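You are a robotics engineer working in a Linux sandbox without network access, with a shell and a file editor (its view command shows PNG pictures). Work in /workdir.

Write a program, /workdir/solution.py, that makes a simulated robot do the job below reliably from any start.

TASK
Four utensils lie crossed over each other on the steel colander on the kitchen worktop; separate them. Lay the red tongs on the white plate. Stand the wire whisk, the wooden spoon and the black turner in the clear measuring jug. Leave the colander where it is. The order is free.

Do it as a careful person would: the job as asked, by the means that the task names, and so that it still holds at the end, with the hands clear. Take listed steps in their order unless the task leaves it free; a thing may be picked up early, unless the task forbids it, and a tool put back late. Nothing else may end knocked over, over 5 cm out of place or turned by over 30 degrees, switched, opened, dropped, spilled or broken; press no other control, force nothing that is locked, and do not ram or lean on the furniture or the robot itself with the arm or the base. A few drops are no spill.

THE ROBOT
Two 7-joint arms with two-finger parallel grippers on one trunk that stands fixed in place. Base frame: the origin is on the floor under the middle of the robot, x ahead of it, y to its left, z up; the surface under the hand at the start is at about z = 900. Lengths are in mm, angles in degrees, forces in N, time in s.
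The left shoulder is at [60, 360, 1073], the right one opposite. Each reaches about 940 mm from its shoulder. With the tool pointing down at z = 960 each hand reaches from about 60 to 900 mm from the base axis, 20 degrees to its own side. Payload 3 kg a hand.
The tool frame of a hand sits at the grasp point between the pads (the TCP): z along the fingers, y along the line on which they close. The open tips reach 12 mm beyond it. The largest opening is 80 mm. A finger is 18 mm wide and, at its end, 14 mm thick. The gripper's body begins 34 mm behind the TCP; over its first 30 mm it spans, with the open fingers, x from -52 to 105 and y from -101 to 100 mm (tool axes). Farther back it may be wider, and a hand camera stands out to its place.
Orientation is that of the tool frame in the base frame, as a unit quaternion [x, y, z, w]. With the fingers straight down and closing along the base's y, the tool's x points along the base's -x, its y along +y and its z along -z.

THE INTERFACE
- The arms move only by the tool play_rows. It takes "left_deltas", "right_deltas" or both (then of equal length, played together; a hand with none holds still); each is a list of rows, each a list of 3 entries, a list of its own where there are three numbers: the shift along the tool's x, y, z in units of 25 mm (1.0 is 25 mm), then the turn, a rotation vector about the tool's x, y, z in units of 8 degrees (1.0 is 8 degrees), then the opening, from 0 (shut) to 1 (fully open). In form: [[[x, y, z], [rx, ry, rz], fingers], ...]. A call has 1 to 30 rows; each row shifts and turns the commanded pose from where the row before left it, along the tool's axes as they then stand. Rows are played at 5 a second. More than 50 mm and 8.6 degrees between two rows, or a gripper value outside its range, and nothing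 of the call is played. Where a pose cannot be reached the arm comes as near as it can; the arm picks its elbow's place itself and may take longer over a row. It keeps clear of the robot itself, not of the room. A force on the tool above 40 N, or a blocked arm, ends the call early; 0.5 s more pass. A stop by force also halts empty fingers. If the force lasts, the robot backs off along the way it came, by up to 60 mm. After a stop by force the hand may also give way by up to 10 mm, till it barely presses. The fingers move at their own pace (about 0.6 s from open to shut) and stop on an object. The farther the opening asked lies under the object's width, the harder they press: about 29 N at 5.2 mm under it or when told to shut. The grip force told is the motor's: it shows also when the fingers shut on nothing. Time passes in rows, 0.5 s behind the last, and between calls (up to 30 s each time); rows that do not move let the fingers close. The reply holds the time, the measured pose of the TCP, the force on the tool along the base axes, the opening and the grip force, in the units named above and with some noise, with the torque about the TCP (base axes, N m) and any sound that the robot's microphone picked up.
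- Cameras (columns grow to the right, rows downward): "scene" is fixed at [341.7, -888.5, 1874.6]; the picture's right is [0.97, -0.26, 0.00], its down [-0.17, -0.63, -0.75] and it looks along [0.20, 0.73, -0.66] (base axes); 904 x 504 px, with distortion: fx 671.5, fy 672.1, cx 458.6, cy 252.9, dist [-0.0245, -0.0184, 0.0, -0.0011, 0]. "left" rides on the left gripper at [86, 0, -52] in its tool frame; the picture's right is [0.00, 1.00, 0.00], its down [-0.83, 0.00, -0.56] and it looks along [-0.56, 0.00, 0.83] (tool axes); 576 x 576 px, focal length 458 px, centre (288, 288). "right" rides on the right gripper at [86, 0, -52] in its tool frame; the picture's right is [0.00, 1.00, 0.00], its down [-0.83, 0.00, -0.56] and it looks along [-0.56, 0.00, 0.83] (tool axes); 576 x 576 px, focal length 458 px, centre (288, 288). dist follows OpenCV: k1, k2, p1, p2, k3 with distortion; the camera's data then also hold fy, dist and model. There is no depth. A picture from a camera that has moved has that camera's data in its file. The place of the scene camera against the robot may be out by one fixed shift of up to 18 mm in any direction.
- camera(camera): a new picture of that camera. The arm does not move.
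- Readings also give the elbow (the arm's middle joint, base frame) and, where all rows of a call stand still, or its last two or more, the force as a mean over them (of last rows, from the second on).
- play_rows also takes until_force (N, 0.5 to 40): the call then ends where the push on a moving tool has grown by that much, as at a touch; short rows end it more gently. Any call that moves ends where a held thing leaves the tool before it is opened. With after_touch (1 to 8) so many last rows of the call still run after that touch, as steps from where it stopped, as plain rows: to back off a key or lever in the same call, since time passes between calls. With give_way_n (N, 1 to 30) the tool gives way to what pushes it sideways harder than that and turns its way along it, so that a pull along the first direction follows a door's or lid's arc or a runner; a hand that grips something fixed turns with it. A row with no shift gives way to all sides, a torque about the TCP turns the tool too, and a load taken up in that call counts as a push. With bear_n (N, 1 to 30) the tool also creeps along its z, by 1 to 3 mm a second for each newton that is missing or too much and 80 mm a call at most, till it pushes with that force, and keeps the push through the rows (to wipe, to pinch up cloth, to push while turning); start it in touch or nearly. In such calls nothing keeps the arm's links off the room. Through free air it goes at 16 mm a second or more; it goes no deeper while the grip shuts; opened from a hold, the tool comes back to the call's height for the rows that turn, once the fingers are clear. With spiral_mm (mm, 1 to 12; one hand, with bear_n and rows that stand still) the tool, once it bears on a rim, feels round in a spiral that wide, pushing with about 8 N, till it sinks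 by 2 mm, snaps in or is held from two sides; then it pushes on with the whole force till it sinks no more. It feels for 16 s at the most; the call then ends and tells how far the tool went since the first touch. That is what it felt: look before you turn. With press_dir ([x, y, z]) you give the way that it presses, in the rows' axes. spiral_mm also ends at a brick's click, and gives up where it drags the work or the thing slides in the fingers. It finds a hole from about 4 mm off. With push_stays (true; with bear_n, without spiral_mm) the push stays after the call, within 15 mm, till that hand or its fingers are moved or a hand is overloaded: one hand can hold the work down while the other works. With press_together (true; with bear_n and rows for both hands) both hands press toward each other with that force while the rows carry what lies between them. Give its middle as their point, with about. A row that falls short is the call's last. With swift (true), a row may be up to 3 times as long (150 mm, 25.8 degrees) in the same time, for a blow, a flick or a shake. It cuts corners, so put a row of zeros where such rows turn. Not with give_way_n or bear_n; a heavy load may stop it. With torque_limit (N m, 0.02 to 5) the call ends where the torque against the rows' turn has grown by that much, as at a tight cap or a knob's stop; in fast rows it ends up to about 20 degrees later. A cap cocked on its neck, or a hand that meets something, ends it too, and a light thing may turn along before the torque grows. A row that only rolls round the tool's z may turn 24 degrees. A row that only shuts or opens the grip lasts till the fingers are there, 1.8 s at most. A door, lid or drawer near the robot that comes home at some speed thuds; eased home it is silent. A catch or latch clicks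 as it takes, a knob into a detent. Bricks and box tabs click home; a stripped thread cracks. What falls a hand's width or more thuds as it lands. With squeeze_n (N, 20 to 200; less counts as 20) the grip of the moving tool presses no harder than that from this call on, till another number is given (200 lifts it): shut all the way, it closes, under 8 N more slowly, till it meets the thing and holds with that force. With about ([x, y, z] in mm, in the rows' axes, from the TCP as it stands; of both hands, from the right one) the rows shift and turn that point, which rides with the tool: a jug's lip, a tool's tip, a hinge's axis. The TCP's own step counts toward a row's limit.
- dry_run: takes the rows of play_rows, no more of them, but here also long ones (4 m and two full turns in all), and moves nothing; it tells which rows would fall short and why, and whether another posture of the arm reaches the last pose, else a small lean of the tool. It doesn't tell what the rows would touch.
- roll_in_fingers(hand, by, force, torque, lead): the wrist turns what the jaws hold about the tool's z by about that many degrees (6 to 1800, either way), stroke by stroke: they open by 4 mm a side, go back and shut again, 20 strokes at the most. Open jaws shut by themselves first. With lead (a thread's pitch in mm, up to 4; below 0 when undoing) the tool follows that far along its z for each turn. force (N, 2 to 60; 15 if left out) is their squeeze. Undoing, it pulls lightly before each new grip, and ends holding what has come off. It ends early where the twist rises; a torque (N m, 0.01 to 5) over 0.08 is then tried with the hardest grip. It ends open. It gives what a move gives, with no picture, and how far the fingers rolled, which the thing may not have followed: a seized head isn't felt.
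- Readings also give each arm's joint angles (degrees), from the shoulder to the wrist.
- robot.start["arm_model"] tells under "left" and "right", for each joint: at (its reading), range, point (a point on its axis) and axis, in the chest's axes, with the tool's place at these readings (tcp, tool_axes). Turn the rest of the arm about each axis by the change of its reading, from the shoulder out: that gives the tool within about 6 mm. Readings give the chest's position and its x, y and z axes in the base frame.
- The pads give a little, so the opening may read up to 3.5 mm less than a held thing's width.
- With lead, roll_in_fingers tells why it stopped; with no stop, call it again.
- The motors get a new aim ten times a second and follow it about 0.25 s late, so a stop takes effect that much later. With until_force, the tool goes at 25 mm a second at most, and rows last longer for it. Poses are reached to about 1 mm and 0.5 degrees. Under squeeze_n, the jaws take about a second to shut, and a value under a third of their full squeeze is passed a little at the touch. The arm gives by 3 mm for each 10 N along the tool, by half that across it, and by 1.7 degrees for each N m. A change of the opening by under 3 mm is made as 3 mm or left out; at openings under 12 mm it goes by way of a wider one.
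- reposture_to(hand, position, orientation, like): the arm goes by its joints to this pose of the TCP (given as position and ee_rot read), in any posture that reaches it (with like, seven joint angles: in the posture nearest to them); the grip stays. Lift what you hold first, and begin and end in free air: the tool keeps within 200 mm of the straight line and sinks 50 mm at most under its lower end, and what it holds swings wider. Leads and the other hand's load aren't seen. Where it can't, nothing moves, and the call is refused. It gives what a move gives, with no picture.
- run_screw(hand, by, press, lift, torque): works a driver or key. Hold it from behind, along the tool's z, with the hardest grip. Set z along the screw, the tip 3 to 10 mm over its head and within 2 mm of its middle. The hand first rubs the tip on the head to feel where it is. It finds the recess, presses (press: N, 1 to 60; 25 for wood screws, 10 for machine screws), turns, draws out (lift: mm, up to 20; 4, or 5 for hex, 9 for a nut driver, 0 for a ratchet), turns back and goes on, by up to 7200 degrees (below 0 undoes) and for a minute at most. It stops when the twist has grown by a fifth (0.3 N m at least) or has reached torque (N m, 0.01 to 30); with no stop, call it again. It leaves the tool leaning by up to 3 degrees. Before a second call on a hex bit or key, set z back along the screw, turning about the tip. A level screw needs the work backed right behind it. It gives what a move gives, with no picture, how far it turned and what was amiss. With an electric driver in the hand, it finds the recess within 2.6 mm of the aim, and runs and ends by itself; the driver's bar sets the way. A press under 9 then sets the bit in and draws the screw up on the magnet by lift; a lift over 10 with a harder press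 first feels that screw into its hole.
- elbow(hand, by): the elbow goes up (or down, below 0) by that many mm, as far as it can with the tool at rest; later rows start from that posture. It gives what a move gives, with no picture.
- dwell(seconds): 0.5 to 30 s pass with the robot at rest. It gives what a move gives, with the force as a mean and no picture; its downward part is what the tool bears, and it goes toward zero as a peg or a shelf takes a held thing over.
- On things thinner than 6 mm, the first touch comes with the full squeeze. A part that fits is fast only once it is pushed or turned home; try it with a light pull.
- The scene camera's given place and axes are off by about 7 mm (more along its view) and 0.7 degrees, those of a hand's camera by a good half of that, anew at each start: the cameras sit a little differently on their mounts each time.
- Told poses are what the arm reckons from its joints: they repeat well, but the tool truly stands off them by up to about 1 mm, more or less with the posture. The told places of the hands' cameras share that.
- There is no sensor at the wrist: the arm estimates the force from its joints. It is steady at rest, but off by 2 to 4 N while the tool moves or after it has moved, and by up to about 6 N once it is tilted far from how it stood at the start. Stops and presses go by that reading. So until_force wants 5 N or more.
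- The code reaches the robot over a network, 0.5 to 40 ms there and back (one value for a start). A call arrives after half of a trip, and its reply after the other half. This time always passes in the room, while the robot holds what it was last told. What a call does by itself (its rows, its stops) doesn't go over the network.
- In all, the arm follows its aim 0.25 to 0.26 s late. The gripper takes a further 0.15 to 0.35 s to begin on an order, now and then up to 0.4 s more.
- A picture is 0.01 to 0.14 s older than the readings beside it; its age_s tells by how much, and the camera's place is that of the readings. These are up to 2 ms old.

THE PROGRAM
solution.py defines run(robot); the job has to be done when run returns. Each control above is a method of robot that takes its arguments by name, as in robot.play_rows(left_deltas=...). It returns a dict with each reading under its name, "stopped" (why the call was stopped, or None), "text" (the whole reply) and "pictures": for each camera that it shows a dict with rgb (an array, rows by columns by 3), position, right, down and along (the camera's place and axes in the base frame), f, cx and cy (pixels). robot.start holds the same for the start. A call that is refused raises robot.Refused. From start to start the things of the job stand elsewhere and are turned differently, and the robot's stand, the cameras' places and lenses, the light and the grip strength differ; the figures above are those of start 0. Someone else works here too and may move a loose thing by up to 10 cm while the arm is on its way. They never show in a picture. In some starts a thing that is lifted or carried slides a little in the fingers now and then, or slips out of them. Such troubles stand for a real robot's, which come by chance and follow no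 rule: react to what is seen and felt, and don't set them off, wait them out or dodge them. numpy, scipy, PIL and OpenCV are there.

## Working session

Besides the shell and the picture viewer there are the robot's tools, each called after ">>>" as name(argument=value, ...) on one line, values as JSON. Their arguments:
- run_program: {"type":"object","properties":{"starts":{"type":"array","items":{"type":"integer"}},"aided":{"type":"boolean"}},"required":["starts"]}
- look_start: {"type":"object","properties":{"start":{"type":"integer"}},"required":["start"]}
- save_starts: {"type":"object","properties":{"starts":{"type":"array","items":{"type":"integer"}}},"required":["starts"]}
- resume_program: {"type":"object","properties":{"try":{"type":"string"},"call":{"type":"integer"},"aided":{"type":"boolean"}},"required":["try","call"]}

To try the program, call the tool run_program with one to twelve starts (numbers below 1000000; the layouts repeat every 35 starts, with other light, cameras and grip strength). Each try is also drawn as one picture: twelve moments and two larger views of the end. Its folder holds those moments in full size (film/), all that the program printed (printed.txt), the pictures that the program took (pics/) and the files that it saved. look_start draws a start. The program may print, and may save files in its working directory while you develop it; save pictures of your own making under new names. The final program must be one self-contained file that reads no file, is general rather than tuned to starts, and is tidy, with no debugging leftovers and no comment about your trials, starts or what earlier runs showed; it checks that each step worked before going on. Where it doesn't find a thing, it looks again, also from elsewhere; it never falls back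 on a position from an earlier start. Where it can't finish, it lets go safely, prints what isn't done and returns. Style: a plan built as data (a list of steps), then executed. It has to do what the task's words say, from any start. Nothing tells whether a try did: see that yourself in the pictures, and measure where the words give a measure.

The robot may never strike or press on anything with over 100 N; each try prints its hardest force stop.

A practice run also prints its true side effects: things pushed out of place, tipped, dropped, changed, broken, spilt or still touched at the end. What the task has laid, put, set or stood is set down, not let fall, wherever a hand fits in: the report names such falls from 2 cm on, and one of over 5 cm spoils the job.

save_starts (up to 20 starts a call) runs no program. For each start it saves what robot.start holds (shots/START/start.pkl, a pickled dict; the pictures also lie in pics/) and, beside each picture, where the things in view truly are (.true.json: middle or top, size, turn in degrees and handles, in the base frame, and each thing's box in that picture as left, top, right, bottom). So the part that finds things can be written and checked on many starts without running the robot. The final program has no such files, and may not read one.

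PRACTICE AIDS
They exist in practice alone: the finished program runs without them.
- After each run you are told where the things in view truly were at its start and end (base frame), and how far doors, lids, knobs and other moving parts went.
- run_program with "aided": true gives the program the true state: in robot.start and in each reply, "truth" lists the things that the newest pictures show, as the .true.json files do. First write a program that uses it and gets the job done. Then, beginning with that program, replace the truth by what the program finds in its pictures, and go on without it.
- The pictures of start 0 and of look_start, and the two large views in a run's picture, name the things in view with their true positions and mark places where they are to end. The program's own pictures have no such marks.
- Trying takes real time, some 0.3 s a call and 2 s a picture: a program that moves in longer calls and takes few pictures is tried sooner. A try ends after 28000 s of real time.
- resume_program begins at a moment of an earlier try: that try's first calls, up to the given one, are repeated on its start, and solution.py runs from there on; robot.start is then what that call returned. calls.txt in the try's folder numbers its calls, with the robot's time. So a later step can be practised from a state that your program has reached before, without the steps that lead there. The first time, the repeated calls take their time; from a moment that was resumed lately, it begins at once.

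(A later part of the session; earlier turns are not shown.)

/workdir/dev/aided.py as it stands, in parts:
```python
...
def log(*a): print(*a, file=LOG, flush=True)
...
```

>>> run_program(starts=[35,36,37,38,39,44,50,53,57,62], aided=true)

```text
start 35: the program ran to its end; ended at 256 s after 203 calls; force stops 0; side effects: none; picture: runs/007_start35/film.png
truly, at the start (base frame, mm): tongs middle [831.0, -48.0, 1048.0], turned 81.0 degrees; dinner plate middle [580.0, 245.0, 912.0], turned -90.0 degrees; whisk middle [706.0, -33.0, 1048.0], turned 100.0 degrees; measuring jug middle [524.0, -165.0, 972.0], turned -90.0 degrees; wooden spoon middle [815.0, 10.0, 1032.0], turned 171.0 degrees; turner middle [800.0, -78.0, 1032.0], turned 170.0 degrees; colander middle [807.0, -39.0, 962.0], turned 170.0 degrees; hood light switch middle [725.0, -280.0, 1395.0], turned to 7.0 degrees (shut -7.0, open 7.0); microwave timer dial middle [694.0, -88.0, 1500.0], turned to 0.0 degrees (shut 0.0, open 300.0); microwave door middle [722.0, 136.0, 1542.0], turned to 0.0 degrees (shut 0.0, open 100.0); hood fan slider middle [725.0, -530.0, 1390.0], slid to 0.0 (shut 0.0, open 60.0)
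truly, at the end (base frame, mm): tongs middle [557.0, 242.0, 939.0], turned 150.0 degrees; dinner plate middle [580.0, 245.0, 912.0], turned -90.0 degrees; whisk middle [553.0, -153.0, 1029.0], turned 12.0 degrees; measuring jug middle [524.0, -164.0, 972.0], turned -90.0 degrees; wooden spoon middle [560.0, -169.0, 1032.0], turned -4.0 degrees; turner middle [469.0, -140.0, 1044.0], turned -165.0 degrees; colander middle [807.0, -39.0, 962.0], turned 170.0 degrees; hood light switch middle [725.0, -280.0, 1395.0], turned to 7.0 degrees (shut -7.0, open 7.0); microwave timer dial middle [694.0, -88.0, 1500.0], turned to 0.0 degrees (shut 0.0, open 300.0); hood fan slider middle [725.0, -530.0, 1390.0], slid to 0.0 (shut 0.0, open 60.0); microwave door middle [722.0, 136.0, 1542.0], turned to 0.0 degrees (shut 0.0, open 100.0)
truly, parts that move: hood light switch turns from -7 (shut) to 7 (open) degrees: 7 at the start, 7 to 7 on the way, 7 at the end; microwave timer dial turns from 0 (shut) to 300 (open) degrees: 0 at the start, 0 to 0 on the way, 0 at the end; microwave door turns from 0 (shut) to 100 (open) degrees: 0 at the start, 0 to 0 on the way, 0 at the end; hood fan slider slides from 0 (shut) to 60 (open) mm: 0 at the start, 0 to 0 on the way, 0 at the end; front left hob knob turns from 0 (shut) to 240 (open) degrees: 0 at the start, 0 to 0 on the way, 0 at the end; top kitchen drawer slides from 0 (shut) to 410 (open) mm: 0 at the start, 0 to 0 on the way, 0 at the end; back left hob knob turns from 0 (shut) to 240 (open) degrees: 0 at the start, 0 to 0 on the way, 0 at the end; fridge door turns from 0 (shut) to 82 (open) degrees: 0 at the start, 0 to 0 on the way, 0 at the end
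Not done: []

start 36: the program ran to its end; ended at 242 s after 196 calls; force stops 0; side effects: none; picture: runs/007_start36/film.png
truly, at the start (base frame, mm): tongs middle [785.0, -85.0, 1048.0], turned -90.0 degrees; dinner plate middle [730.0, 145.0, 912.0], turned -90.0 degrees; whisk middle [899.0, -87.0, 1044.0], turned -79.0 degrees; measuring jug middle [777.0, -280.0, 972.0], turned -178.0 degrees; wooden spoon middle [810.0, -140.0, 1032.0], turned 0.0 degrees; turner middle [811.0, -51.0, 1032.0], turned 0.0 degrees; colander middle [810.0, -90.0, 962.0], turned 0.0 degrees; microwave door middle [872.0, 36.0, 1542.0], turned to 0.0 degrees (shut 0.0, open 100.0); microwave timer dial middle [844.0, -189.0, 1500.0], turned to 0.0 degrees (shut 0.0, open 300.0)
truly, at the end (base frame, mm): tongs middle [718.0, 126.0, 939.0], turned -160.0 degrees; dinner plate middle [730.0, 145.0, 912.0], turned -90.0 degrees; whisk middle [777.0, -313.0, 1029.0], turned -125.0 degrees; measuring jug middle [777.0, -282.0, 972.0], turned -176.0 degrees; wooden spoon middle [836.0, -275.0, 1026.0], turned -5.0 degrees; turner middle [841.0, -252.0, 1049.0], turned -1.0 degrees; colander middle [810.0, -91.0, 962.0], turned 1.0 degrees; hood light switch middle [875.0, -380.0, 1395.0], turned to 7.0 degrees (shut -7.0, open 7.0); microwave timer dial middle [844.0, -189.0, 1500.0], turned to 0.0 degrees (shut 0.0, open 300.0); hood fan slider middle [875.0, -630.0, 1390.0], slid to 0.0 (shut 0.0, open 60.0); microwave door middle [872.0, 36.0, 1542.0], turned to 0.0 degrees (shut 0.0, open 100.0)
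truly, parts that move: microwave door turns from 0 (shut) to 100 (open) degrees: 0 at the start, 0 to 0 on the way, 0 at the end; microwave timer dial turns from 0 (shut) to 300 (open) degrees: 0 at the start, 0 to 0 on the way, 0 at the end; front left hob knob turns from 0 (shut) to 240 (open) degrees: 0 at the start, 0 to 0 on the way, 0 at the end; back left hob knob turns from 0 (shut) to 240 (open) degrees: 0 at the start, 0 to 0 on the way, 0 at the end; oven function knob turns from 0 (shut) to 120 (open) degrees: 0 at the start, 0 to 0 on the way, 0 at the end; fridge door turns from 0 (shut) to 82 (open) degrees: 0 at the start, 0 to 0 on the way, 0 at the end; top kitchen drawer slides from 0 (shut) to 410 (open) mm: 0 at the start, 0 to 0 on the way, 0 at the end; middle kitchen drawer slides from 0 (shut) to 410 (open) mm: 0 at the start, 0 to 0 on the way, 0 at the end
Not done: []

start 37: the program ran to its end; ended at 242 s after 200 calls; force stops 0; side effects: none; picture: runs/007_start37/film.png
truly, at the start (base frame, mm): tongs middle [932.0, -174.0, 1048.0], turned 170.0 degrees; dinner plate middle [730.0, 145.0, 912.0], turned -90.0 degrees; whisk middle [910.0, -286.0, 1044.0], turned -179.0 degrees; measuring jug middle [666.0, -261.0, 972.0], turned 18.0 degrees; wooden spoon middle [874.0, -189.0, 1032.0], turned -100.0 degrees; turner middle [962.0, -206.0, 1032.0], turned -100.0 degrees; colander middle [923.0, -198.0, 962.0], turned -100.0 degrees; front left hob knob middle [573.0, -385.0, 815.0], turned to 0.0 degrees (shut 0.0, open 240.0)
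truly, at the end (base frame, mm): tongs middle [693.0, 148.0, 933.0], turned -174.0 degrees; dinner plate middle [730.0, 145.0, 912.0], turned -90.0 degrees; whisk middle [669.0, -292.0, 1029.0], turned -28.0 degrees; measuring jug middle [666.0, -261.0, 972.0], turned 18.0 degrees; wooden spoon middle [653.0, -312.0, 1038.0], turned -50.0 degrees; turner middle [615.0, -223.0, 1040.0], turned 148.0 degrees; colander middle [923.0, -199.0, 962.0], turned -99.0 degrees; microwave door middle [872.0, 36.0, 1542.0], turned to 0.0 degrees (shut 0.0, open 100.0); front left hob knob middle [573.0, -385.0, 815.0], turned to 0.0 degrees (shut 0.0, open 240.0); back left hob knob middle [573.0, -440.0, 815.0], turned to 0.0 degrees (shut 0.0, open 240.0); oven function knob middle [572.0, -508.0, 818.0], turned to 0.0 degrees (shut 0.0, open 120.0)
truly, parts that move: front left hob knob turns from 0 (shut) to 240 (open) degrees: 0 at the start, 0 to 0 on the way, 0 at the end; back left hob knob turns from 0 (shut) to 240 (open) degrees: 0 at the start, 0 to 0 on the way, 0 at the end; oven function knob turns from 0 (shut) to 120 (open) degrees: 0 at the start, 0 to 0 on the way, 0 at the end; microwave door turns from 0 (shut) to 100 (open) degrees: 0 at the start, 0 to 0 on the way, 0 at the end; top kitchen drawer slides from 0 (shut) to 410 (open) mm: 0 at the start, 0 to 0 on the way, 0 at the end; middle kitchen drawer slides from 0 (shut) to 410 (open) mm: 0 at the start, 0 to 0 on the way, 0 at the end; hood light switch turns from -7 (shut) to 7 (open) degrees: 7 at the start, 7 to 7 on the way, 7 at the end; microwave timer dial turns from 0 (shut) to 300 (open) degrees: 0 at the start, 0 to 0 on the way, 0 at the end
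Not done: []

start 38: the program ran to its end; ended at 304 s after 249 calls; force stops 0; side effects: none; picture: runs/007_start38/film.png
truly, at the start (base frame, mm): tongs middle [839.0, -112.0, 1048.0], turned -99.0 degrees; dinner plate middle [663.0, 173.0, 912.0], turned -170.0 degrees; whisk middle [951.0, -131.0, 1044.0], turned -87.0 degrees; measuring jug middle [624.0, -265.0, 972.0], turned -90.0 degrees; wooden spoon middle [856.0, -169.0, 1032.0], turned -9.0 degrees; turner middle [870.0, -81.0, 1032.0], turned -9.0 degrees; colander middle [863.0, -120.0, 962.0], turned -9.0 degrees; microwave timer dial middle [794.0, -189.0, 1500.0], turned to 0.0 degrees (shut 0.0, open 300.0); microwave door middle [822.0, 36.0, 1542.0], turned to 0.0 degrees (shut 0.0, open 100.0)
truly, at the end (base frame, mm): tongs middle [653.0, 153.0, 939.0], turned -160.0 degrees; dinner plate middle [663.0, 173.0, 912.0], turned -170.0 degrees; whisk middle [647.0, -273.0, 1030.0], turned -52.0 degrees; measuring jug middle [623.0, -264.0, 972.0], turned -90.0 degrees; wooden spoon middle [621.0, -204.0, 1025.0], turned 84.0 degrees; turner middle [612.0, -304.0, 1043.0], turned -78.0 degrees; colander middle [863.0, -120.0, 962.0], turned -9.0 degrees; microwave door middle [822.0, 36.0, 1542.0], turned to 0.0 degrees (shut 0.0, open 100.0); microwave timer dial middle [794.0, -189.0, 1500.0], turned to 0.0 degrees (shut 0.0, open 300.0); hood light switch middle [825.0, -380.0, 1395.0], turned to 7.0 degrees (shut -7.0, open 7.0); hood fan slider middle [825.0, -630.0, 1390.0], slid to 0.0 (shut 0.0, open 60.0); front left hob knob middle [523.0, -385.0, 815.0], turned to 0.0 degrees (shut 0.0, open 240.0); back left hob knob middle [523.0, -440.0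, 815.0], turned to 0.0 degrees (shut 0.0, open 240.0)
truly, parts that move: microwave timer dial turns from 0 (shut) to 300 (open) degrees: 0 at the start, 0 to 0 on the way, 0 at the end; microwave door turns from 0 (shut) to 100 (open) degrees: 0 at the start, 0 to 0 on the way, 0 at the end; front left hob knob turns from 0 (shut) to 240 (open) degrees: 0 at the start, 0 to 0 on the way, 0 at the end; back left hob knob turns from 0 (shut) to 240 (open) degrees: 0 at the start, 0 to 0 on the way, 0 at the end; oven function knob turns from 0 (shut) to 120 (open) degrees: 0 at the start, 0 to 0 on the way, 0 at the end; top kitchen drawer slides from 0 (shut) to 410 (open) mm: 0 at the start, 0 to 0 on the way, 0 at the end; fridge door turns from 0 (shut) to 82 (open) degrees: 0 at the start, 0 to 0 on the way, 0 at the end; middle kitchen drawer slides from 0 (shut) to 410 (open) mm: 0 at the start, 0 to 0 on the way, 0 at the end
Not done: []

start 39: the program ran to its end; ended at 228 s after 200 calls; force stops 0; side effects: none; picture: runs/007_start39/film.png
truly, at the start (base frame, mm): tongs middle [916.0, -67.0, 1048.0], turned 90.0 degrees; dinner plate middle [672.0, 216.0, 912.0], turned -10.0 degrees; whisk middle [802.0, -64.0, 1044.0], turned 101.0 degrees; measuring jug middle [614.0, -198.0, 972.0], turned -36.0 degrees; wooden spoon middle [891.0, -13.0, 1032.0], turned 180.0 degrees; turner middle [890.0, -102.0, 1032.0], turned 179.0 degrees; colander middle [891.0, -62.0, 962.0], turned 180.0 degrees; microwave timer dial middle [794.0, -138.0, 1500.0], turned to 0.0 degrees (shut 0.0, open 300.0); microwave door middle [822.0, 86.0, 1542.0], turned to 0.0 degrees (shut 0.0, open 100.0)
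truly, at the end (base frame, mm): tongs middle [690.0, 222.0, 939.0], turned 12.0 degrees; dinner plate middle [672.0, 216.0, 912.0], turned -10.0 degrees; whisk middle [630.0, -207.0, 1028.0], turned -27.0 degrees; measuring jug middle [614.0, -198.0, 972.0], turned -36.0 degrees; wooden spoon middle [646.0, -179.0, 1035.0], turned -22.0 degrees; turner middle [545.0, -175.0, 1040.0], turned 147.0 degrees; colander middle [891.0, -62.0, 962.0], turned 180.0 degrees; hood light switch middle [825.0, -330.0, 1395.0], turned to 7.0 degrees (shut -7.0, open 7.0); microwave timer dial middle [794.0, -138.0, 1500.0], turned to 0.0 degrees (shut 0.0, open 300.0); hood fan slider middle [825.0, -580.0, 1390.0], slid to 0.0 (shut 0.0, open 60.0); microwave power dial middle [794.0, -138.0, 1590.0], turned to 180.0 degrees (shut 0.0, open 180.0); front left hob knob middle [523.0, -335.0, 815.0], turned to 0.0 degrees (shut 0.0, open 240.0); back left hob knob middle [523.0, -390.0, 815.0], turned to 0.0 degrees (shut 0.0, open 240.0)
truly, parts that move: microwave timer dial turns from 0 (shut) to 300 (open) degrees: 0 at the start, 0 to 0 on the way, 0 at the end; microwave door turns from 0 (shut) to 100 (open) degrees: 0 at the start, 0 to 0 on the way, 0 at the end; front left hob knob turns from 0 (shut) to 240 (open) degrees: 0 at the start, 0 to 0 on the way, 0 at the end; back left hob knob turns from 0 (shut) to 240 (open) degrees: 0 at the start, 0 to 0 on the way, 0 at the end; top kitchen drawer slides from 0 (shut) to 410 (open) mm: 0 at the start, 0 to 0 on the way, 0 at the end; oven function knob turns from 0 (shut) to 120 (open) degrees: 0 at the start, 0 to 0 on the way, 0 at the end; hood light switch turns from -7 (shut) to 7 (open) degrees: 7 at the start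, 7 to 7 on the way, 7 at the end; microwave power dial turns from 0 (shut) to 180 (open) degrees: 180 at the start, 180 to 180 on the way, 180 at the end
prepare tongs: no hand can take the tongs now
Not done: []

start 44: the program ran to its end; ended at 421 s after 288 calls; force stops 0; side effects: none; picture: runs/007_start44/film.png
truly, at the start (base frame, mm): tongs middle [735.0, -35.0, 1048.0], turned -90.0 degrees; dinner plate middle [711.0, 220.0, 912.0], turned -88.0 degrees; whisk middle [832.0, -39.0, 1042.0], turned -96.0 degrees; measuring jug middle [829.0, -218.0, 972.0], turned -171.0 degrees; wooden spoon middle [760.0, -90.0, 1032.0], turned 0.0 degrees; turner middle [761.0, 0.0, 1032.0], turned 0.0 degrees; colander middle [760.0, -40.0, 962.0], turned 0.0 degrees; microwave door middle [822.0, 86.0, 1542.0], turned to 0.0 degrees (shut 0.0, open 100.0)
truly, at the end (base frame, mm): tongs middle [721.0, 241.0, 939.0], turned 21.0 degrees; dinner plate middle [711.0, 220.0, 912.0], turned -88.0 degrees; whisk middle [821.0, -241.0, 1029.0], turned -162.0 degrees; measuring jug middle [829.0, -218.0, 972.0], turned -171.0 degrees; wooden spoon middle [876.0, -192.0, 1030.0], turned 23.0 degrees; turner middle [792.0, -201.0, 1047.0], turned -168.0 degrees; colander middle [760.0, -40.0, 962.0], turned 0.0 degrees; hood light switch middle [825.0, -330.0, 1395.0], turned to 7.0 degrees (shut -7.0, open 7.0); hood fan slider middle [825.0, -580.0, 1390.0], slid to 0.0 (shut 0.0, open 60.0)
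truly, parts that move: microwave door turns from 0 (shut) to 100 (open) degrees: 0 at the start, 0 to 0 on the way, 0 at the end; front left hob knob turns from 0 (shut) to 240 (open) degrees: 0 at the start, 0 to 0 on the way, 0 at the end; back left hob knob turns from 0 (shut) to 240 (open) degrees: 0 at the start, 0 to 0 on the way, 0 at the end; oven function knob turns from 0 (shut) to 120 (open) degrees: 0 at the start, 0 to 0 on the way, 0 at the end; hood fan slider slides from 0 (shut) to 60 (open) mm: 0 at the start, 0 to 0 on the way, 0 at the end; top kitchen drawer slides from 0 (shut) to 410 (open) mm: 0 at the start, 0 to 0 on the way, 0 at the end; oven temperature knob turns from 0 (shut) to 250 (open) degrees: 0 at the start, 0 to 0 on the way, 0 at the end; back right hob knob turns from 0 (shut) to 240 (open) degrees: 0 at the start, 0 to 0 on the way, 0 at the end
Not done: []

start 50: the program ran to its end; ended at 233 s after 192 calls; force stops 0; side effects: none; picture: runs/007_start50/film.png
truly, at the start (base frame, mm): tongs middle [783.0, -84.0, 1052.0], turned -90.0 degrees; dinner plate middle [730.0, 145.0, 912.0], turned -90.0 degrees; whisk middle [900.0, -85.0, 1043.0], turned -80.0 degrees; measuring jug middle [746.0, -270.0, 972.0], turned -7.0 degrees; wooden spoon middle [810.0, -139.0, 1032.0], turned 0.0 degrees; turner middle [811.0, -51.0, 1032.0], turned 0.0 degrees; colander middle [810.0, -90.0, 962.0], turned 0.0 degrees; microwave timer dial middle [844.0, -189.0, 1500.0], turned to 0.0 degrees (shut 0.0, open 300.0)
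truly, at the end (base frame, mm): tongs middle [718.0, 126.0, 939.0], turned -160.0 degrees; dinner plate middle [730.0, 145.0, 912.0], turned -90.0 degrees; whisk middle [734.0, -297.0, 1031.0], turned -52.0 degrees; measuring jug middle [744.0, -269.0, 972.0], turned -5.0 degrees; wooden spoon middle [771.0, -279.0, 1034.0], turned -45.0 degrees; turner middle [693.0, -225.0, 1045.0], turned 103.0 degrees; colander middle [810.0, -93.0, 962.0], turned 3.0 degrees; microwave door middle [872.0, 36.0, 1542.0], turned to 0.0 degrees (shut 0.0, open 100.0); hood light switch middle [875.0, -380.0, 1395.0], turned to 7.0 degrees (shut -7.0, open 7.0); microwave timer dial middle [844.0, -189.0, 1500.0], turned to 0.0 degrees (shut 0.0, open 300.0); front left hob knob middle [573.0, -385.0, 815.0], turned to 0.0 degrees (shut 0.0, open 240.0); back left hob knob middle [573.0, -440.0, 815.0], turned to 0.0 degrees (shut 0.0, open 240.0); oven function knob middle [572.0, -508.0, 818.0], turned to 0.0 degrees (shut 0.0, open 120.0); hood fan slider middle [875.0, -630.0, 1390.0], slid to 0.0 (shut 0.0, open 60.0)
truly, parts that move: microwave timer dial turns from 0 (shut) to 300 (open) degrees: 0 at the start, 0 to 0 on the way, 0 at the end; front left hob knob turns from 0 (shut) to 240 (open) degrees: 0 at the start, 0 to 0 on the way, 0 at the end; back left hob knob turns from 0 (shut) to 240 (open) degrees: 0 at the start, 0 to 0 on the way, 0 at the end; oven function knob turns from 0 (shut) to 120 (open) degrees: 0 at the start, 0 to 0 on the way, 0 at the end; microwave door turns from 0 (shut) to 100 (open) degrees: 0 at the start, 0 to 0 on the way, 0 at the end; top kitchen drawer slides from 0 (shut) to 410 (open) mm: 0 at the start, 0 to 0 on the way, 0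 at the end; middle kitchen drawer slides from 0 (shut) to 410 (open) mm: 0 at the start, 0 to 0 on the way, 0 at the end; hood light switch turns from -7 (shut) to 7 (open) degrees: 7 at the start, 7 to 7 on the way, 7 at the end
Not done: []

start 53: the program ran to its end; ended at 246 s after 202 calls; force stops 0; side effects: none; picture: runs/007_start53/film.png
truly, at the start (base frame, mm): tongs middle [771.0, 537.0, 1048.0], turned -149.0 degrees; dinner plate middle [503.0, 729.0, 912.0], turned -126.0 degrees; whisk middle [819.0, 456.0, 1049.0], turned -150.0 degrees; measuring jug middle [639.0, 296.0, 972.0], turned -11.0 degrees; wooden spoon middle [738.0, 487.0, 1032.0], turned -59.0 degrees; turner middle [815.0, 533.0, 1032.0], turned -59.0 degrees; colander middle [781.0, 513.0, 962.0], turned -59.0 degrees; microwave door middle [591.0, 642.0, 1542.0], turned to 0.0 degrees (shut 0.0, open 100.0); microwave timer dial middle [730.0, 464.0, 1500.0], turned to 0.0 degrees (shut 0.0, open 300.0)
truly, at the end (base frame, mm): tongs middle [516.0, 710.0, 939.0], turned -93.0 degrees; dinner plate middle [503.0, 729.0, 912.0], turned -126.0 degrees; whisk middle [646.0, 309.0, 1034.0], turned 21.0 degrees; measuring jug middle [639.0, 296.0, 972.0], turned -11.0 degrees; wooden spoon middle [644.0, 338.0, 1034.0], turned 31.0 degrees; turner middle [571.0, 282.0, 1043.0], turned 174.0 degrees; colander middle [781.0, 513.0, 962.0], turned -59.0 degrees; microwave timer dial middle [730.0, 464.0, 1500.0], turned to 0.0 degrees (shut 0.0, open 300.0); microwave door middle [591.0, 642.0, 1542.0], turned to 0.0 degrees (shut 0.0, open 100.0); hood light switch middle [888.0, 350.0, 1395.0], turned to 7.0 degrees (shut -7.0, open 7.0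); microwave turntable middle [700.0, 739.0, 1459.0], turned to 0.0 degrees (shut 0.0, open 90.0)
truly, parts that move: microwave door turns from 0 (shut) to 100 (open) degrees: 0 at the start, 0 to 0 on the way, 0 at the end; microwave timer dial turns from 0 (shut) to 300 (open) degrees: 0 at the start, 0 to 0 on the way, 0 at the end; front left hob knob turns from 0 (shut) to 240 (open) degrees: 0 at the start, 0 to 0 on the way, 0 at the end; back left hob knob turns from 0 (shut) to 240 (open) degrees: 0 at the start, 0 to 0 on the way, 0 at the end; oven function knob turns from 0 (shut) to 120 (open) degrees: 0 at the start, 0 to 0 on the way, 0 at the end; top kitchen drawer slides from 0 (shut) to 410 (open) mm: 0 at the start, 0 to 0 on the way, 0 at the end; hood light switch turns from -7 (shut) to 7 (open) degrees: 7 at the start, 7 to 7 on the way, 7 at the end; microwave turntable turns from 0 (shut) to 90 (open) degrees: 0 at the start, 0 to 0 on the way, 0 at the end
Not done: []

start 57: the program ran to its end; ended at 235 s after 202 calls; force stops 0; side effects: none; picture: runs/007_start57/film.png
truly, at the start (base frame, mm): tongs middle [891.0, 16.0, 1048.0], turned 180.0 degrees; dinner plate middle [630.0, 145.0, 912.0], turned -90.0 degrees; whisk middle [889.0, -98.0, 1044.0], turned -169.0 degrees; measuring jug middle [595.0, -149.0, 972.0], turned -122.0 degrees; wooden spoon middle [837.0, -9.0, 1032.0], turned -90.0 degrees; turner middle [926.0, -10.0, 1032.0], turned -91.0 degrees; colander middle [886.0, -9.0, 962.0], turned -90.0 degrees; microwave door middle [772.0, 36.0, 1542.0], turned to 0.0 degrees (shut 0.0, open 100.0)
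truly, at the end (base frame, mm): tongs middle [662.0, 147.0, 939.0], turned -50.0 degrees; dinner plate middle [634.0, 145.0, 912.0], turned -93.0 degrees; whisk middle [620.0, -167.0, 1027.0], turned -55.0 degrees; measuring jug middle [595.0, -149.0, 972.0], turned -122.0 degrees; wooden spoon middle [592.0, -180.0, 1035.0], turned -71.0 degrees; turner middle [654.0, -148.0, 1049.0], turned -45.0 degrees; colander middle [886.0, -9.0, 962.0], turned -90.0 degrees; microwave door middle [772.0, 36.0, 1542.0], turned to 0.0 degrees (shut 0.0, open 100.0)
truly, parts that move: microwave door turns from 0 (shut) to 100 (open) degrees: 0 at the start, 0 to 0 on the way, 0 at the end; top kitchen drawer slides from 0 (shut) to 410 (open) mm: 0 at the start, 0 to 0 on the way, 0 at the end; front left hob knob turns from 0 (shut) to 240 (open) degrees: 0 at the start, 0 to 0 on the way, 0 at the end; middle kitchen drawer slides from 0 (shut) to 410 (open) mm: 0 at the start, 0 to 0 on the way, 0 at the end; hood light switch turns from -7 (shut) to 7 (open) degrees: 7 at the start, 7 to 7 on the way, 7 at the end
Not done: []

start 62: the program ran to its end; ended at 308 s after 257 calls; force stops 0; side effects: none; picture: runs/007_start62/film.png
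truly, at the start (base frame, mm): tongs middle [879.0, -5.0, 1048.0], turned 5.0 degrees; dinner plate middle [630.0, 195.0, 912.0], turned -90.0 degrees; whisk middle [872.0, 109.0, 1044.0], turned 15.0 degrees; measuring jug middle [545.0, -203.0, 972.0], turned -93.0 degrees; wooden spoon middle [931.0, 25.0, 1032.0], turned 95.0 degrees; turner middle [842.0, 18.0, 1032.0], turned 94.0 degrees; colander middle [882.0, 21.0, 962.0], turned 95.0 degrees; microwave timer dial middle [744.0, -138.0, 1500.0], turned to 0.0 degrees (shut 0.0, open 300.0); microwave power dial middle [744.0, -138.0, 1590.0], turned to 180.0 degrees (shut 0.0, open 180.0); microwave door middle [772.0, 86.0, 1542.0], turned to 0.0 degrees (shut 0.0, open 100.0)
truly, at the end (base frame, mm): tongs middle [642.0, 216.0, 939.0], turned 21.0 degrees; dinner plate middle [630.0, 195.0, 912.0], turned -90.0 degrees; whisk middle [581.0, -185.0, 1028.0], turned -9.0 degrees; measuring jug middle [546.0, -203.0, 972.0], turned -93.0 degrees; wooden spoon middle [505.0, -174.0, 1033.0], turned -169.0 degrees; turner middle [514.0, -234.0, 1041.0], turned -143.0 degrees; colander middle [882.0, 21.0, 962.0], turned 94.0 degrees; microwave timer dial middle [744.0, -138.0, 1500.0], turned to 0.0 degrees (shut 0.0, open 300.0); microwave power dial middle [744.0, -138.0, 1590.0], turned to 180.0 degrees (shut 0.0, open 180.0); microwave door middle [772.0, 86.0, 1542.0], turned to 0.0 degrees (shut 0.0, open 100.0)
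truly, parts that move: microwave timer dial turns from 0 (shut) to 300 (open) degrees: 0 at the start, 0 to 0 on the way, 0 at the end; microwave power dial turns from 0 (shut) to 180 (open) degrees: 180 at the start, 180 to 180 on the way, 180 at the end; microwave door turns from 0 (shut) to 100 (open) degrees: 0 at the start, 0 to 0 on the way, 0 at the end; front left hob knob turns from 0 (shut) to 240 (open) degrees: 0 at the start, 0 to 0 on the way, 0 at the end; back left hob knob turns from 0 (shut) to 240 (open) degrees: 0 at the start, 0 to 0 on the way, 0 at the end; top kitchen drawer slides from 0 (shut) to 410 (open) mm: 0 at the start, 0 to 0 on the way, 0 at the end; middle kitchen drawer slides from 0 (shut) to 410 (open) mm: 0 at the start, 0 to 0 on the way, 0 at the end; oven function knob turns from 0 (shut) to 120 (open) degrees: 0 at the start, 0 to 0 on the way, 0 at the end
prepare spoon: no hand can take the spoon now
Not done: []
```

```bash
cd /workdir; cat > digest.py <<'E'
import sys,re,glob
# short digest of logs: troubles, unexpected moves, in-hand changes
for d in sorted(glob.glob(f'runs/{sys.argv[1]}_*')):
    if len(sys.argv)>2 and d.split('start')[-1] not in sys.argv[2:]: continue
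    out=[];cur=None;act=None;first=None
    for l in open(d+'/log.txt'):
        l=l.rstrip();m=re.match(r'#(\d+) t\d+ (\w+) ?(\w*)',l)
        if m:
            act=m[2];cur=m[3] or cur
            if act=='take': first=None
            if act in('recover','choose_place'): out.append(f'{act[:3]}#{m[1]}')
            continue
        if 'route' in l: w=l.split();out.append(f'\n  {cur[:2]} {w[1]}>{w[2][:2]}')
        elif 'width' in l: out.append('w'+l.split()[1])
        elif 'inhand' in l:
            v=[float(x) for x in re.search(r'\[(.*)\]',l)[1].split()]
            if first is None: first=v
            else: out.append(f"slide{l.split()[0]}({v[0]-first[0]:.0f},{v[1]-first[1]:.0f},{v[2]-first[2]:.0f})")
        elif 'moved' in l:
            m=re.search(r'(#\d+) \S+ \S+ moved (\w+) (\[.*?\]|None) -> (\[.*?\])',l)
            if m[3]=='None': continue
            a,b=eval(m[3]),eval(m[4]);dl=[round(y-x) for x,y in zip(a,b)]
            if m[2]!=cur or max(map(abs,dl))>36 or dl[2]<-24: out.append(f'{m[2][:2].upper()}{m[1]}{dl}'.replace(' ',''))
        elif l.startswith('real'): out.append('\n  '+l)
        else: out.append(l.strip()[:110])
    print(d[5:],*out)
E
python3 digest.py 007
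```

```text
007_start35 
  to r165p30r-10:1.1>pl SP#32[4,-1,0] TU#32[-5,1,0] w11.3 
  wh l215p0r-20:1.2>ju w49.5 cho#91 
  wh l215p0r-20:1.2>ju 
  sp r201p-30r0:0.4>ju w10.1 
  tu l181p-30r0:0.4>ju w8.6 
  real 975 cpu 49
007_start36 
  to r165p-10r0:0.2>pl SP#34[-3,0,0] w11.3 
  wh r250p0r30:3.4>ju w49.1 cho#83 
  wh r250p0r30:3.4>ju 
  sp r201p10r10:1.1>ju w9.8 
  tu r201p10r30:1.9>ju w8.2 
  real 906 cpu 53
007_start37 
  to r185p-30r0:0.7>pl SP#30[1,4,0] w10.7 
  wh r251p-20r0:2.1>ju SP#73[1,-3,0] w48.9 cho#83 
  wh r251p-20r0:2.1>ju 
  sp r181p-10r20:0.2>ju w10.1 
  tu r191p0r40:3.3>ju w5.2 cho#172 
  tu r191p0r40:3.3>ju 
  real 919 cpu 42
007_start38 
  to r165p-30r0:0.5>pl w11.2 
  wh r251p-30r50:3.1>ju w46.1 slide#85(5,-3,3) slide#87(8,-6,0) cho#92 
  wh r251p-30r50:3.1>ju 
  sp r180p10r30:1.0>ju w10.2 slide#142(-2,0,3) w8.3 
  tu r181p-10r0:0.2>ju w8.6 slide#225(0,0,7) WH#238[3,1,1] 
  real 1183 cpu 55
007_start39 TROUBLE no hand can take the tongs now rec#15 
  wh l240p0r-20:1.8>ju w52.9 
  to r74p20r-30:3.7>pl TU#80[-6,1,1] w14.8 slide#86(1,1,1) 
  sp l181p-30r10:0.4>ju w10.8 
  tu r201p-20r0:0.5>ju w8.6 WH#190[2,5,1] SP#190[1,3,1] 
  real 859 cpu 38
007_start44 
  to l95p0r0:0.3>pl WH#26[3,0,1] TU#26[7,0,1] w13.8 
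  wh r230p0r20:1.8>ju w54.3 cho#79 
  wh r230p0r20:1.8>ju w10.1 
  sp r201p0r0:2.0>ju w9.8 WH#176[1,-4,0] WH#177[1,-3,0] w8.7 
  tu r201p-10r0:0.4>ju w8.5 slide#257(1,1,12) slide#260(-6,1,8) WH#273[4,-5,0] SP#273[3,-4,-1] 
  real 1645 cpu 132
007_start50 
  to r165p-10r0:0.2>pl TU#29[4,1,1] w11.2 
  wh r250p0r30:4.1>ju SP#71[2,-3,0] TU#71[-3,-3,-1] CO#71[0,-3,0] w47.8 cho#83 
  wh r250p0r30:4.1>ju 
  sp r201p10r20:0.6>ju w9.9 WH#139[-4,-2,-1] 
  tu r181p10r20:0.8>ju w8.6 slide#169(0,1,5) WH#182[6,3,1] 
  real 866 cpu 50Traceback (most recent call last):
  File "/workdir/digest.py", line 21, in <module>
    if m[3]=='None': continue
       ~^^^
TypeError: 'NoneType' object is not subscriptable
```

```bash
cd /workdir && ls && wc -l src/*.py dev/*.py && cat src/p0_head.py src/p2_things.py
```

```text
build.py
dev
digest.py
lib.py
mont.py
o1.txt
o2.txt
pics
runs
shots
showlooks.py
solution.py
src
start0
t1.py
t2.py
t3.py
t4.py
t5.py
t6.py
tab.py
tab2.py
v
   88 src/p0_head.py
  123 src/p1_arm.py
   77 src/p2_things.py
  181 src/p3_world.py
  379 src/p4_plan.py
   62 src/p5_rig.py
  305 src/p8_job.py
   88 dev/aided.py
   26 dev/cam.py
   45 dev/kin.py
    6 dev/sub.py
   31 dev/truth.py
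   43 dev/x2.py
   54 dev/x3.py
 1508 total
"""Clear four utensils off a colander: the tongs onto the plate, the others into the measuring jug.

Lengths are in mm and angles in degrees.  Poses are 4 x 4 matrices in the robot's base frame.
"""
from collections import Counter
from dataclasses import dataclass, field, replace
from functools import cache

import cv2
import numpy as np
from scipy.optimize import least_squares, minimize
from scipy.spatial.transform import Rotation

HANDS = ("left", "right")
OTHER = {"left": "right", "right": "left"}
UP = np.array([0.0, 0.0, 1.0])


class Trouble(Exception):
    """A step did not work out; the message says why."""


# ---------------------------------------------------------------------------------- geometry

def unit(v):
    return v / np.maximum(np.linalg.norm(v, axis=-1, keepdims=True), 1e-9)


def dot(a, b):
    return np.einsum("...i,...i->...", a, b)


def heading(angle):
    a = np.radians(angle)
    return np.stack([np.cos(a), np.sin(a), np.zeros_like(a)], -1)


def turn(axes, *angles):
    """Rotation matrices from Euler angles, which may be arrays."""
    angles = np.stack(np.broadcast_arrays(*angles), -1).astype(float)
    flat = Rotation.from_euler(axes, angles.reshape(-1, len(axes)), degrees=True).as_matrix()
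    return flat.reshape(angles.shape[:-1] + (3, 3))


def pose(position=(0, 0, 0), rotation=np.eye(3)):
    position = np.asarray(position, float)
    out = np.zeros(np.broadcast_shapes(position.shape[:-1], rotation.shape[:-2]) + (4, 4))
    out[..., :3, :3], out[..., :3, 3], out[..., 3, 3] = rotation, position, 1
    return out


def inverse(poses):
    back = np.swapaxes(poses[..., :3, :3], -1, -2)
    return pose(-(back @ poses[..., :3, 3:])[..., 0], back)


def apply(poses, points):
    """Points (n, 3) carried by poses (..., 4, 4): (..., n, 3)."""
    return points @ np.swapaxes(poses[..., :3, :3], -1, -2) + poses[..., None, :3, 3]


def shifted(poses, offset):
    return pose(poses[..., :3, 3] + offset, poses[..., :3, :3])


def angle_between(a, b):
    return np.degrees(np.arccos(np.clip(dot(unit(a), unit(b)), -1, 1)))


def realigned(old, new):
    """The pose old with the origin and the x axis of new, turned no more than that takes."""
    return pose(new[:3, 3], Rotation.align_vectors([new[:3, 0]], [old[:3, 0]])[0].as_matrix() @ old[:3, :3])


def on_axis(at, *distances):
    """Points along the x axis of a pose."""
    return at[:3, 3] + np.outer(distances, at[:3, 0])


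def grid(*axes):
    """All combinations of the values along the axes, one flat array for each axis."""
    return [a.ravel() for a in np.meshgrid(*axes, indexing="ij")]


def beads(start, end, radius, count):
    """A row of balls (x, y, z, radius)."""
    return [(*p, radius) for p in np.linspace(start, end, count)]


# ---------------------------------------------------------------------------------- the things

TOP = 900.0                                     # height of the worktop
WORKTOP = (-592.0, -595.0)                      # its front edge (x) and its edge at the hob (y)
# Kitchen frame: origin under the corner of the back wall and the side panel, x into the wall, y into the panel.
FURNITURE = np.array([
    [(-610, -3000, 0), (500, 0, TOP)], [(-650, -3000, 0), (500, 0, 885)],         # worktop and hob, knobs below
    [(-4, -3000, 0), (500, 1500, 3000)], [(-3000, -3000, 0), (500, -1500, 3000)],  # walls
    [(-604, -2, 0), (500, 1500, 3000)], [(-658, 18, 0), (500, 1500, 3000)],       # side panel, fridge
    [(-700, 52, 0), (-600, 98, 1300)],                                            # fridge handles
    [(-334, -3000, 1387), (500, 0, 3000)], [(-380, -3000, 1425), (500, 0, 3000)],  # cupboard and hood, microwave
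    [(-450, -3000, 1650), (500, -560, 3000)], [(-3000, -3000, 0), (500, 1500, 760)]], float)
UNSEEN_THINGS = np.array([(-640, -1100, 0), (0, 0, 1100)], float)                 # shunned till they are found

RIM_RADIUS, RIM_HEIGHT = 118.0, 1025.0          # the colander; its ears lie along its own x
COLANDER_WALL = np.array([(0, 922), (48, 922), (82, 946), (103, 980), (111, 1022), (RIM_RADIUS - 2, 1023)], float)
COLANDER_EARS = np.array([b for s in (-1, 1) for b in beads((145 * s, -26, 1021), (145 * s, 26, 1021), 5, 7)
                          + beads((120 * s, -30, 1021), (140 * s, -30, 1021), 5, 3)
                          + beads((120 * s, 30, 1021), (140 * s, 30, 1021), 5, 3)])
COLANDER_BULK = np.array([(*60 * heading(way)[:2], 975, 44) for way in np.arange(0.0, 360, 45)])
JUG_FOOT, JUG_MOUTH, JUG_FLOOR, JUG_RIM = 49.5, 59.5, 905.0, 1045.0       # its handle lies along its own x
JUG_WALL = np.array([(0, JUG_FLOOR - 2), (JUG_FOOT - 1, JUG_FLOOR - 2), (JUG_MOUTH - 1, JUG_RIM - 2)])
JUG_HANDLE = np.array(beads((68, 0, 1032), (94, 0, 1028), 11, 3) + beads((96, 0, 1010), (96, 0, 935), 11, 5)
                      + [(-64, 0, 1038, 8)])
PLATE_RADIUS, PLATE_RIM = 112.0, 924.0
PLATE_WALL = np.array([(0, 906), (70, 906), (PLATE_RADIUS - 2, PLATE_RIM - 2)])
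VESSELS = {"colander": (COLANDER_WALL, COLANDER_EARS), "jug": (JUG_WALL, JUG_HANDLE), "plate": (PLATE_WALL, None)}


@dataclass
class Utensil:
    """In a utensil's frame x runs from the handle's end to the head, and z is up when it lies flat."""
    length: float
    balance: float          # where its weight acts
    slope: float            # by how much the head stands up on a flat top
    is_round: bool          # whether the fingers may come from any side
    balls: np.ndarray
    grips: list             # places for the fingers: (x, z, width)


def tongs_balls(spread):
    arms = [b for s in (-1, 1) for z in (-5, 5) for b in beads((40, 6 * s, z), (226, s * (4 + 0.77 * spread), z), 6, 14)]
    heads = [b for s in (-1, 1) for z in (-7, 7)
             for b in beads((238, s * (4 + 0.82 * spread), z), (278, s * (4 + spread), z), 8, 4)]
    return np.array([(8, 0, 0, 9), (25, 0, -7, 10), (25, 0, 7, 10)] + arms + heads)


UTENSILS = {
    "tongs": Utensil(287, 130, 0, False, tongs_balls(28), [(x, 0, 10 + 0.21 * x) for x in range(55, 216, 10)]),
    "whisk": Utensil(
        293, 130, 4.7, True,
        np.array([(4, 0, 0, 5)] + beads((17, 0, 0), (112, 0, 0), 10.5, 9)
                 + [(x, 0, 0, r) for x, r in ((126, 9), (140, 11), (155, 14), (172, 18), (190, 22), (212, 26), (235, 29),
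                                              (252, 29), (272, 21))]),
        [(x, 0, 20) for x in range(28, 109, 10)]
        + [(x, 0, w) for x, w in ((175, 37), (190, 44), (202, 48), (215, 52), (230, 56), (240, 58), (250, 58))]),
    "spoon": Utensil(
        299, 165, 0.5, True,
        np.array(beads((6, 0, 0), (214, 0, 0), 6.5, 22)
                 + [(x, y * w, 2, 8) for x, w in ((228, 8), (243, 14), (258, 16), (274, 14), (289, 5)) for y in (-1, 0, 1)]),
        [(x, 0, 12) for x in range(21, 205, 10)] + [(258, 1, 48)]),
    "turner": Utensil(
        327, 150, 1.0, False,
        np.array([b for y in (-4, 4) for b in beads((9, y, 0), (117, y, 2), 7.5, 10)]
                 + beads((128, 0, 4), (190, 0, 6), 5, 8) + beads((199, 0, 5), (226, 0, -2), 5, 4)
                 + [(x, y * w, -5, 6) for x, w in ((238, 20), (252, 32), (270, 32), (288, 32), (305, 32), (321, 30))
                    for y in (-1, -0.5, 0, 0.5, 1)]),
        [(x, 1, 21) for x in range(22, 115, 10)] + [(x, 5, 9.5) for x in range(141, 202, 10)]),
}


@dataclass
class Layout:
    """Where things are known to be."""
    kitchen: np.ndarray = None
    things: dict = field(default_factory=dict)
```

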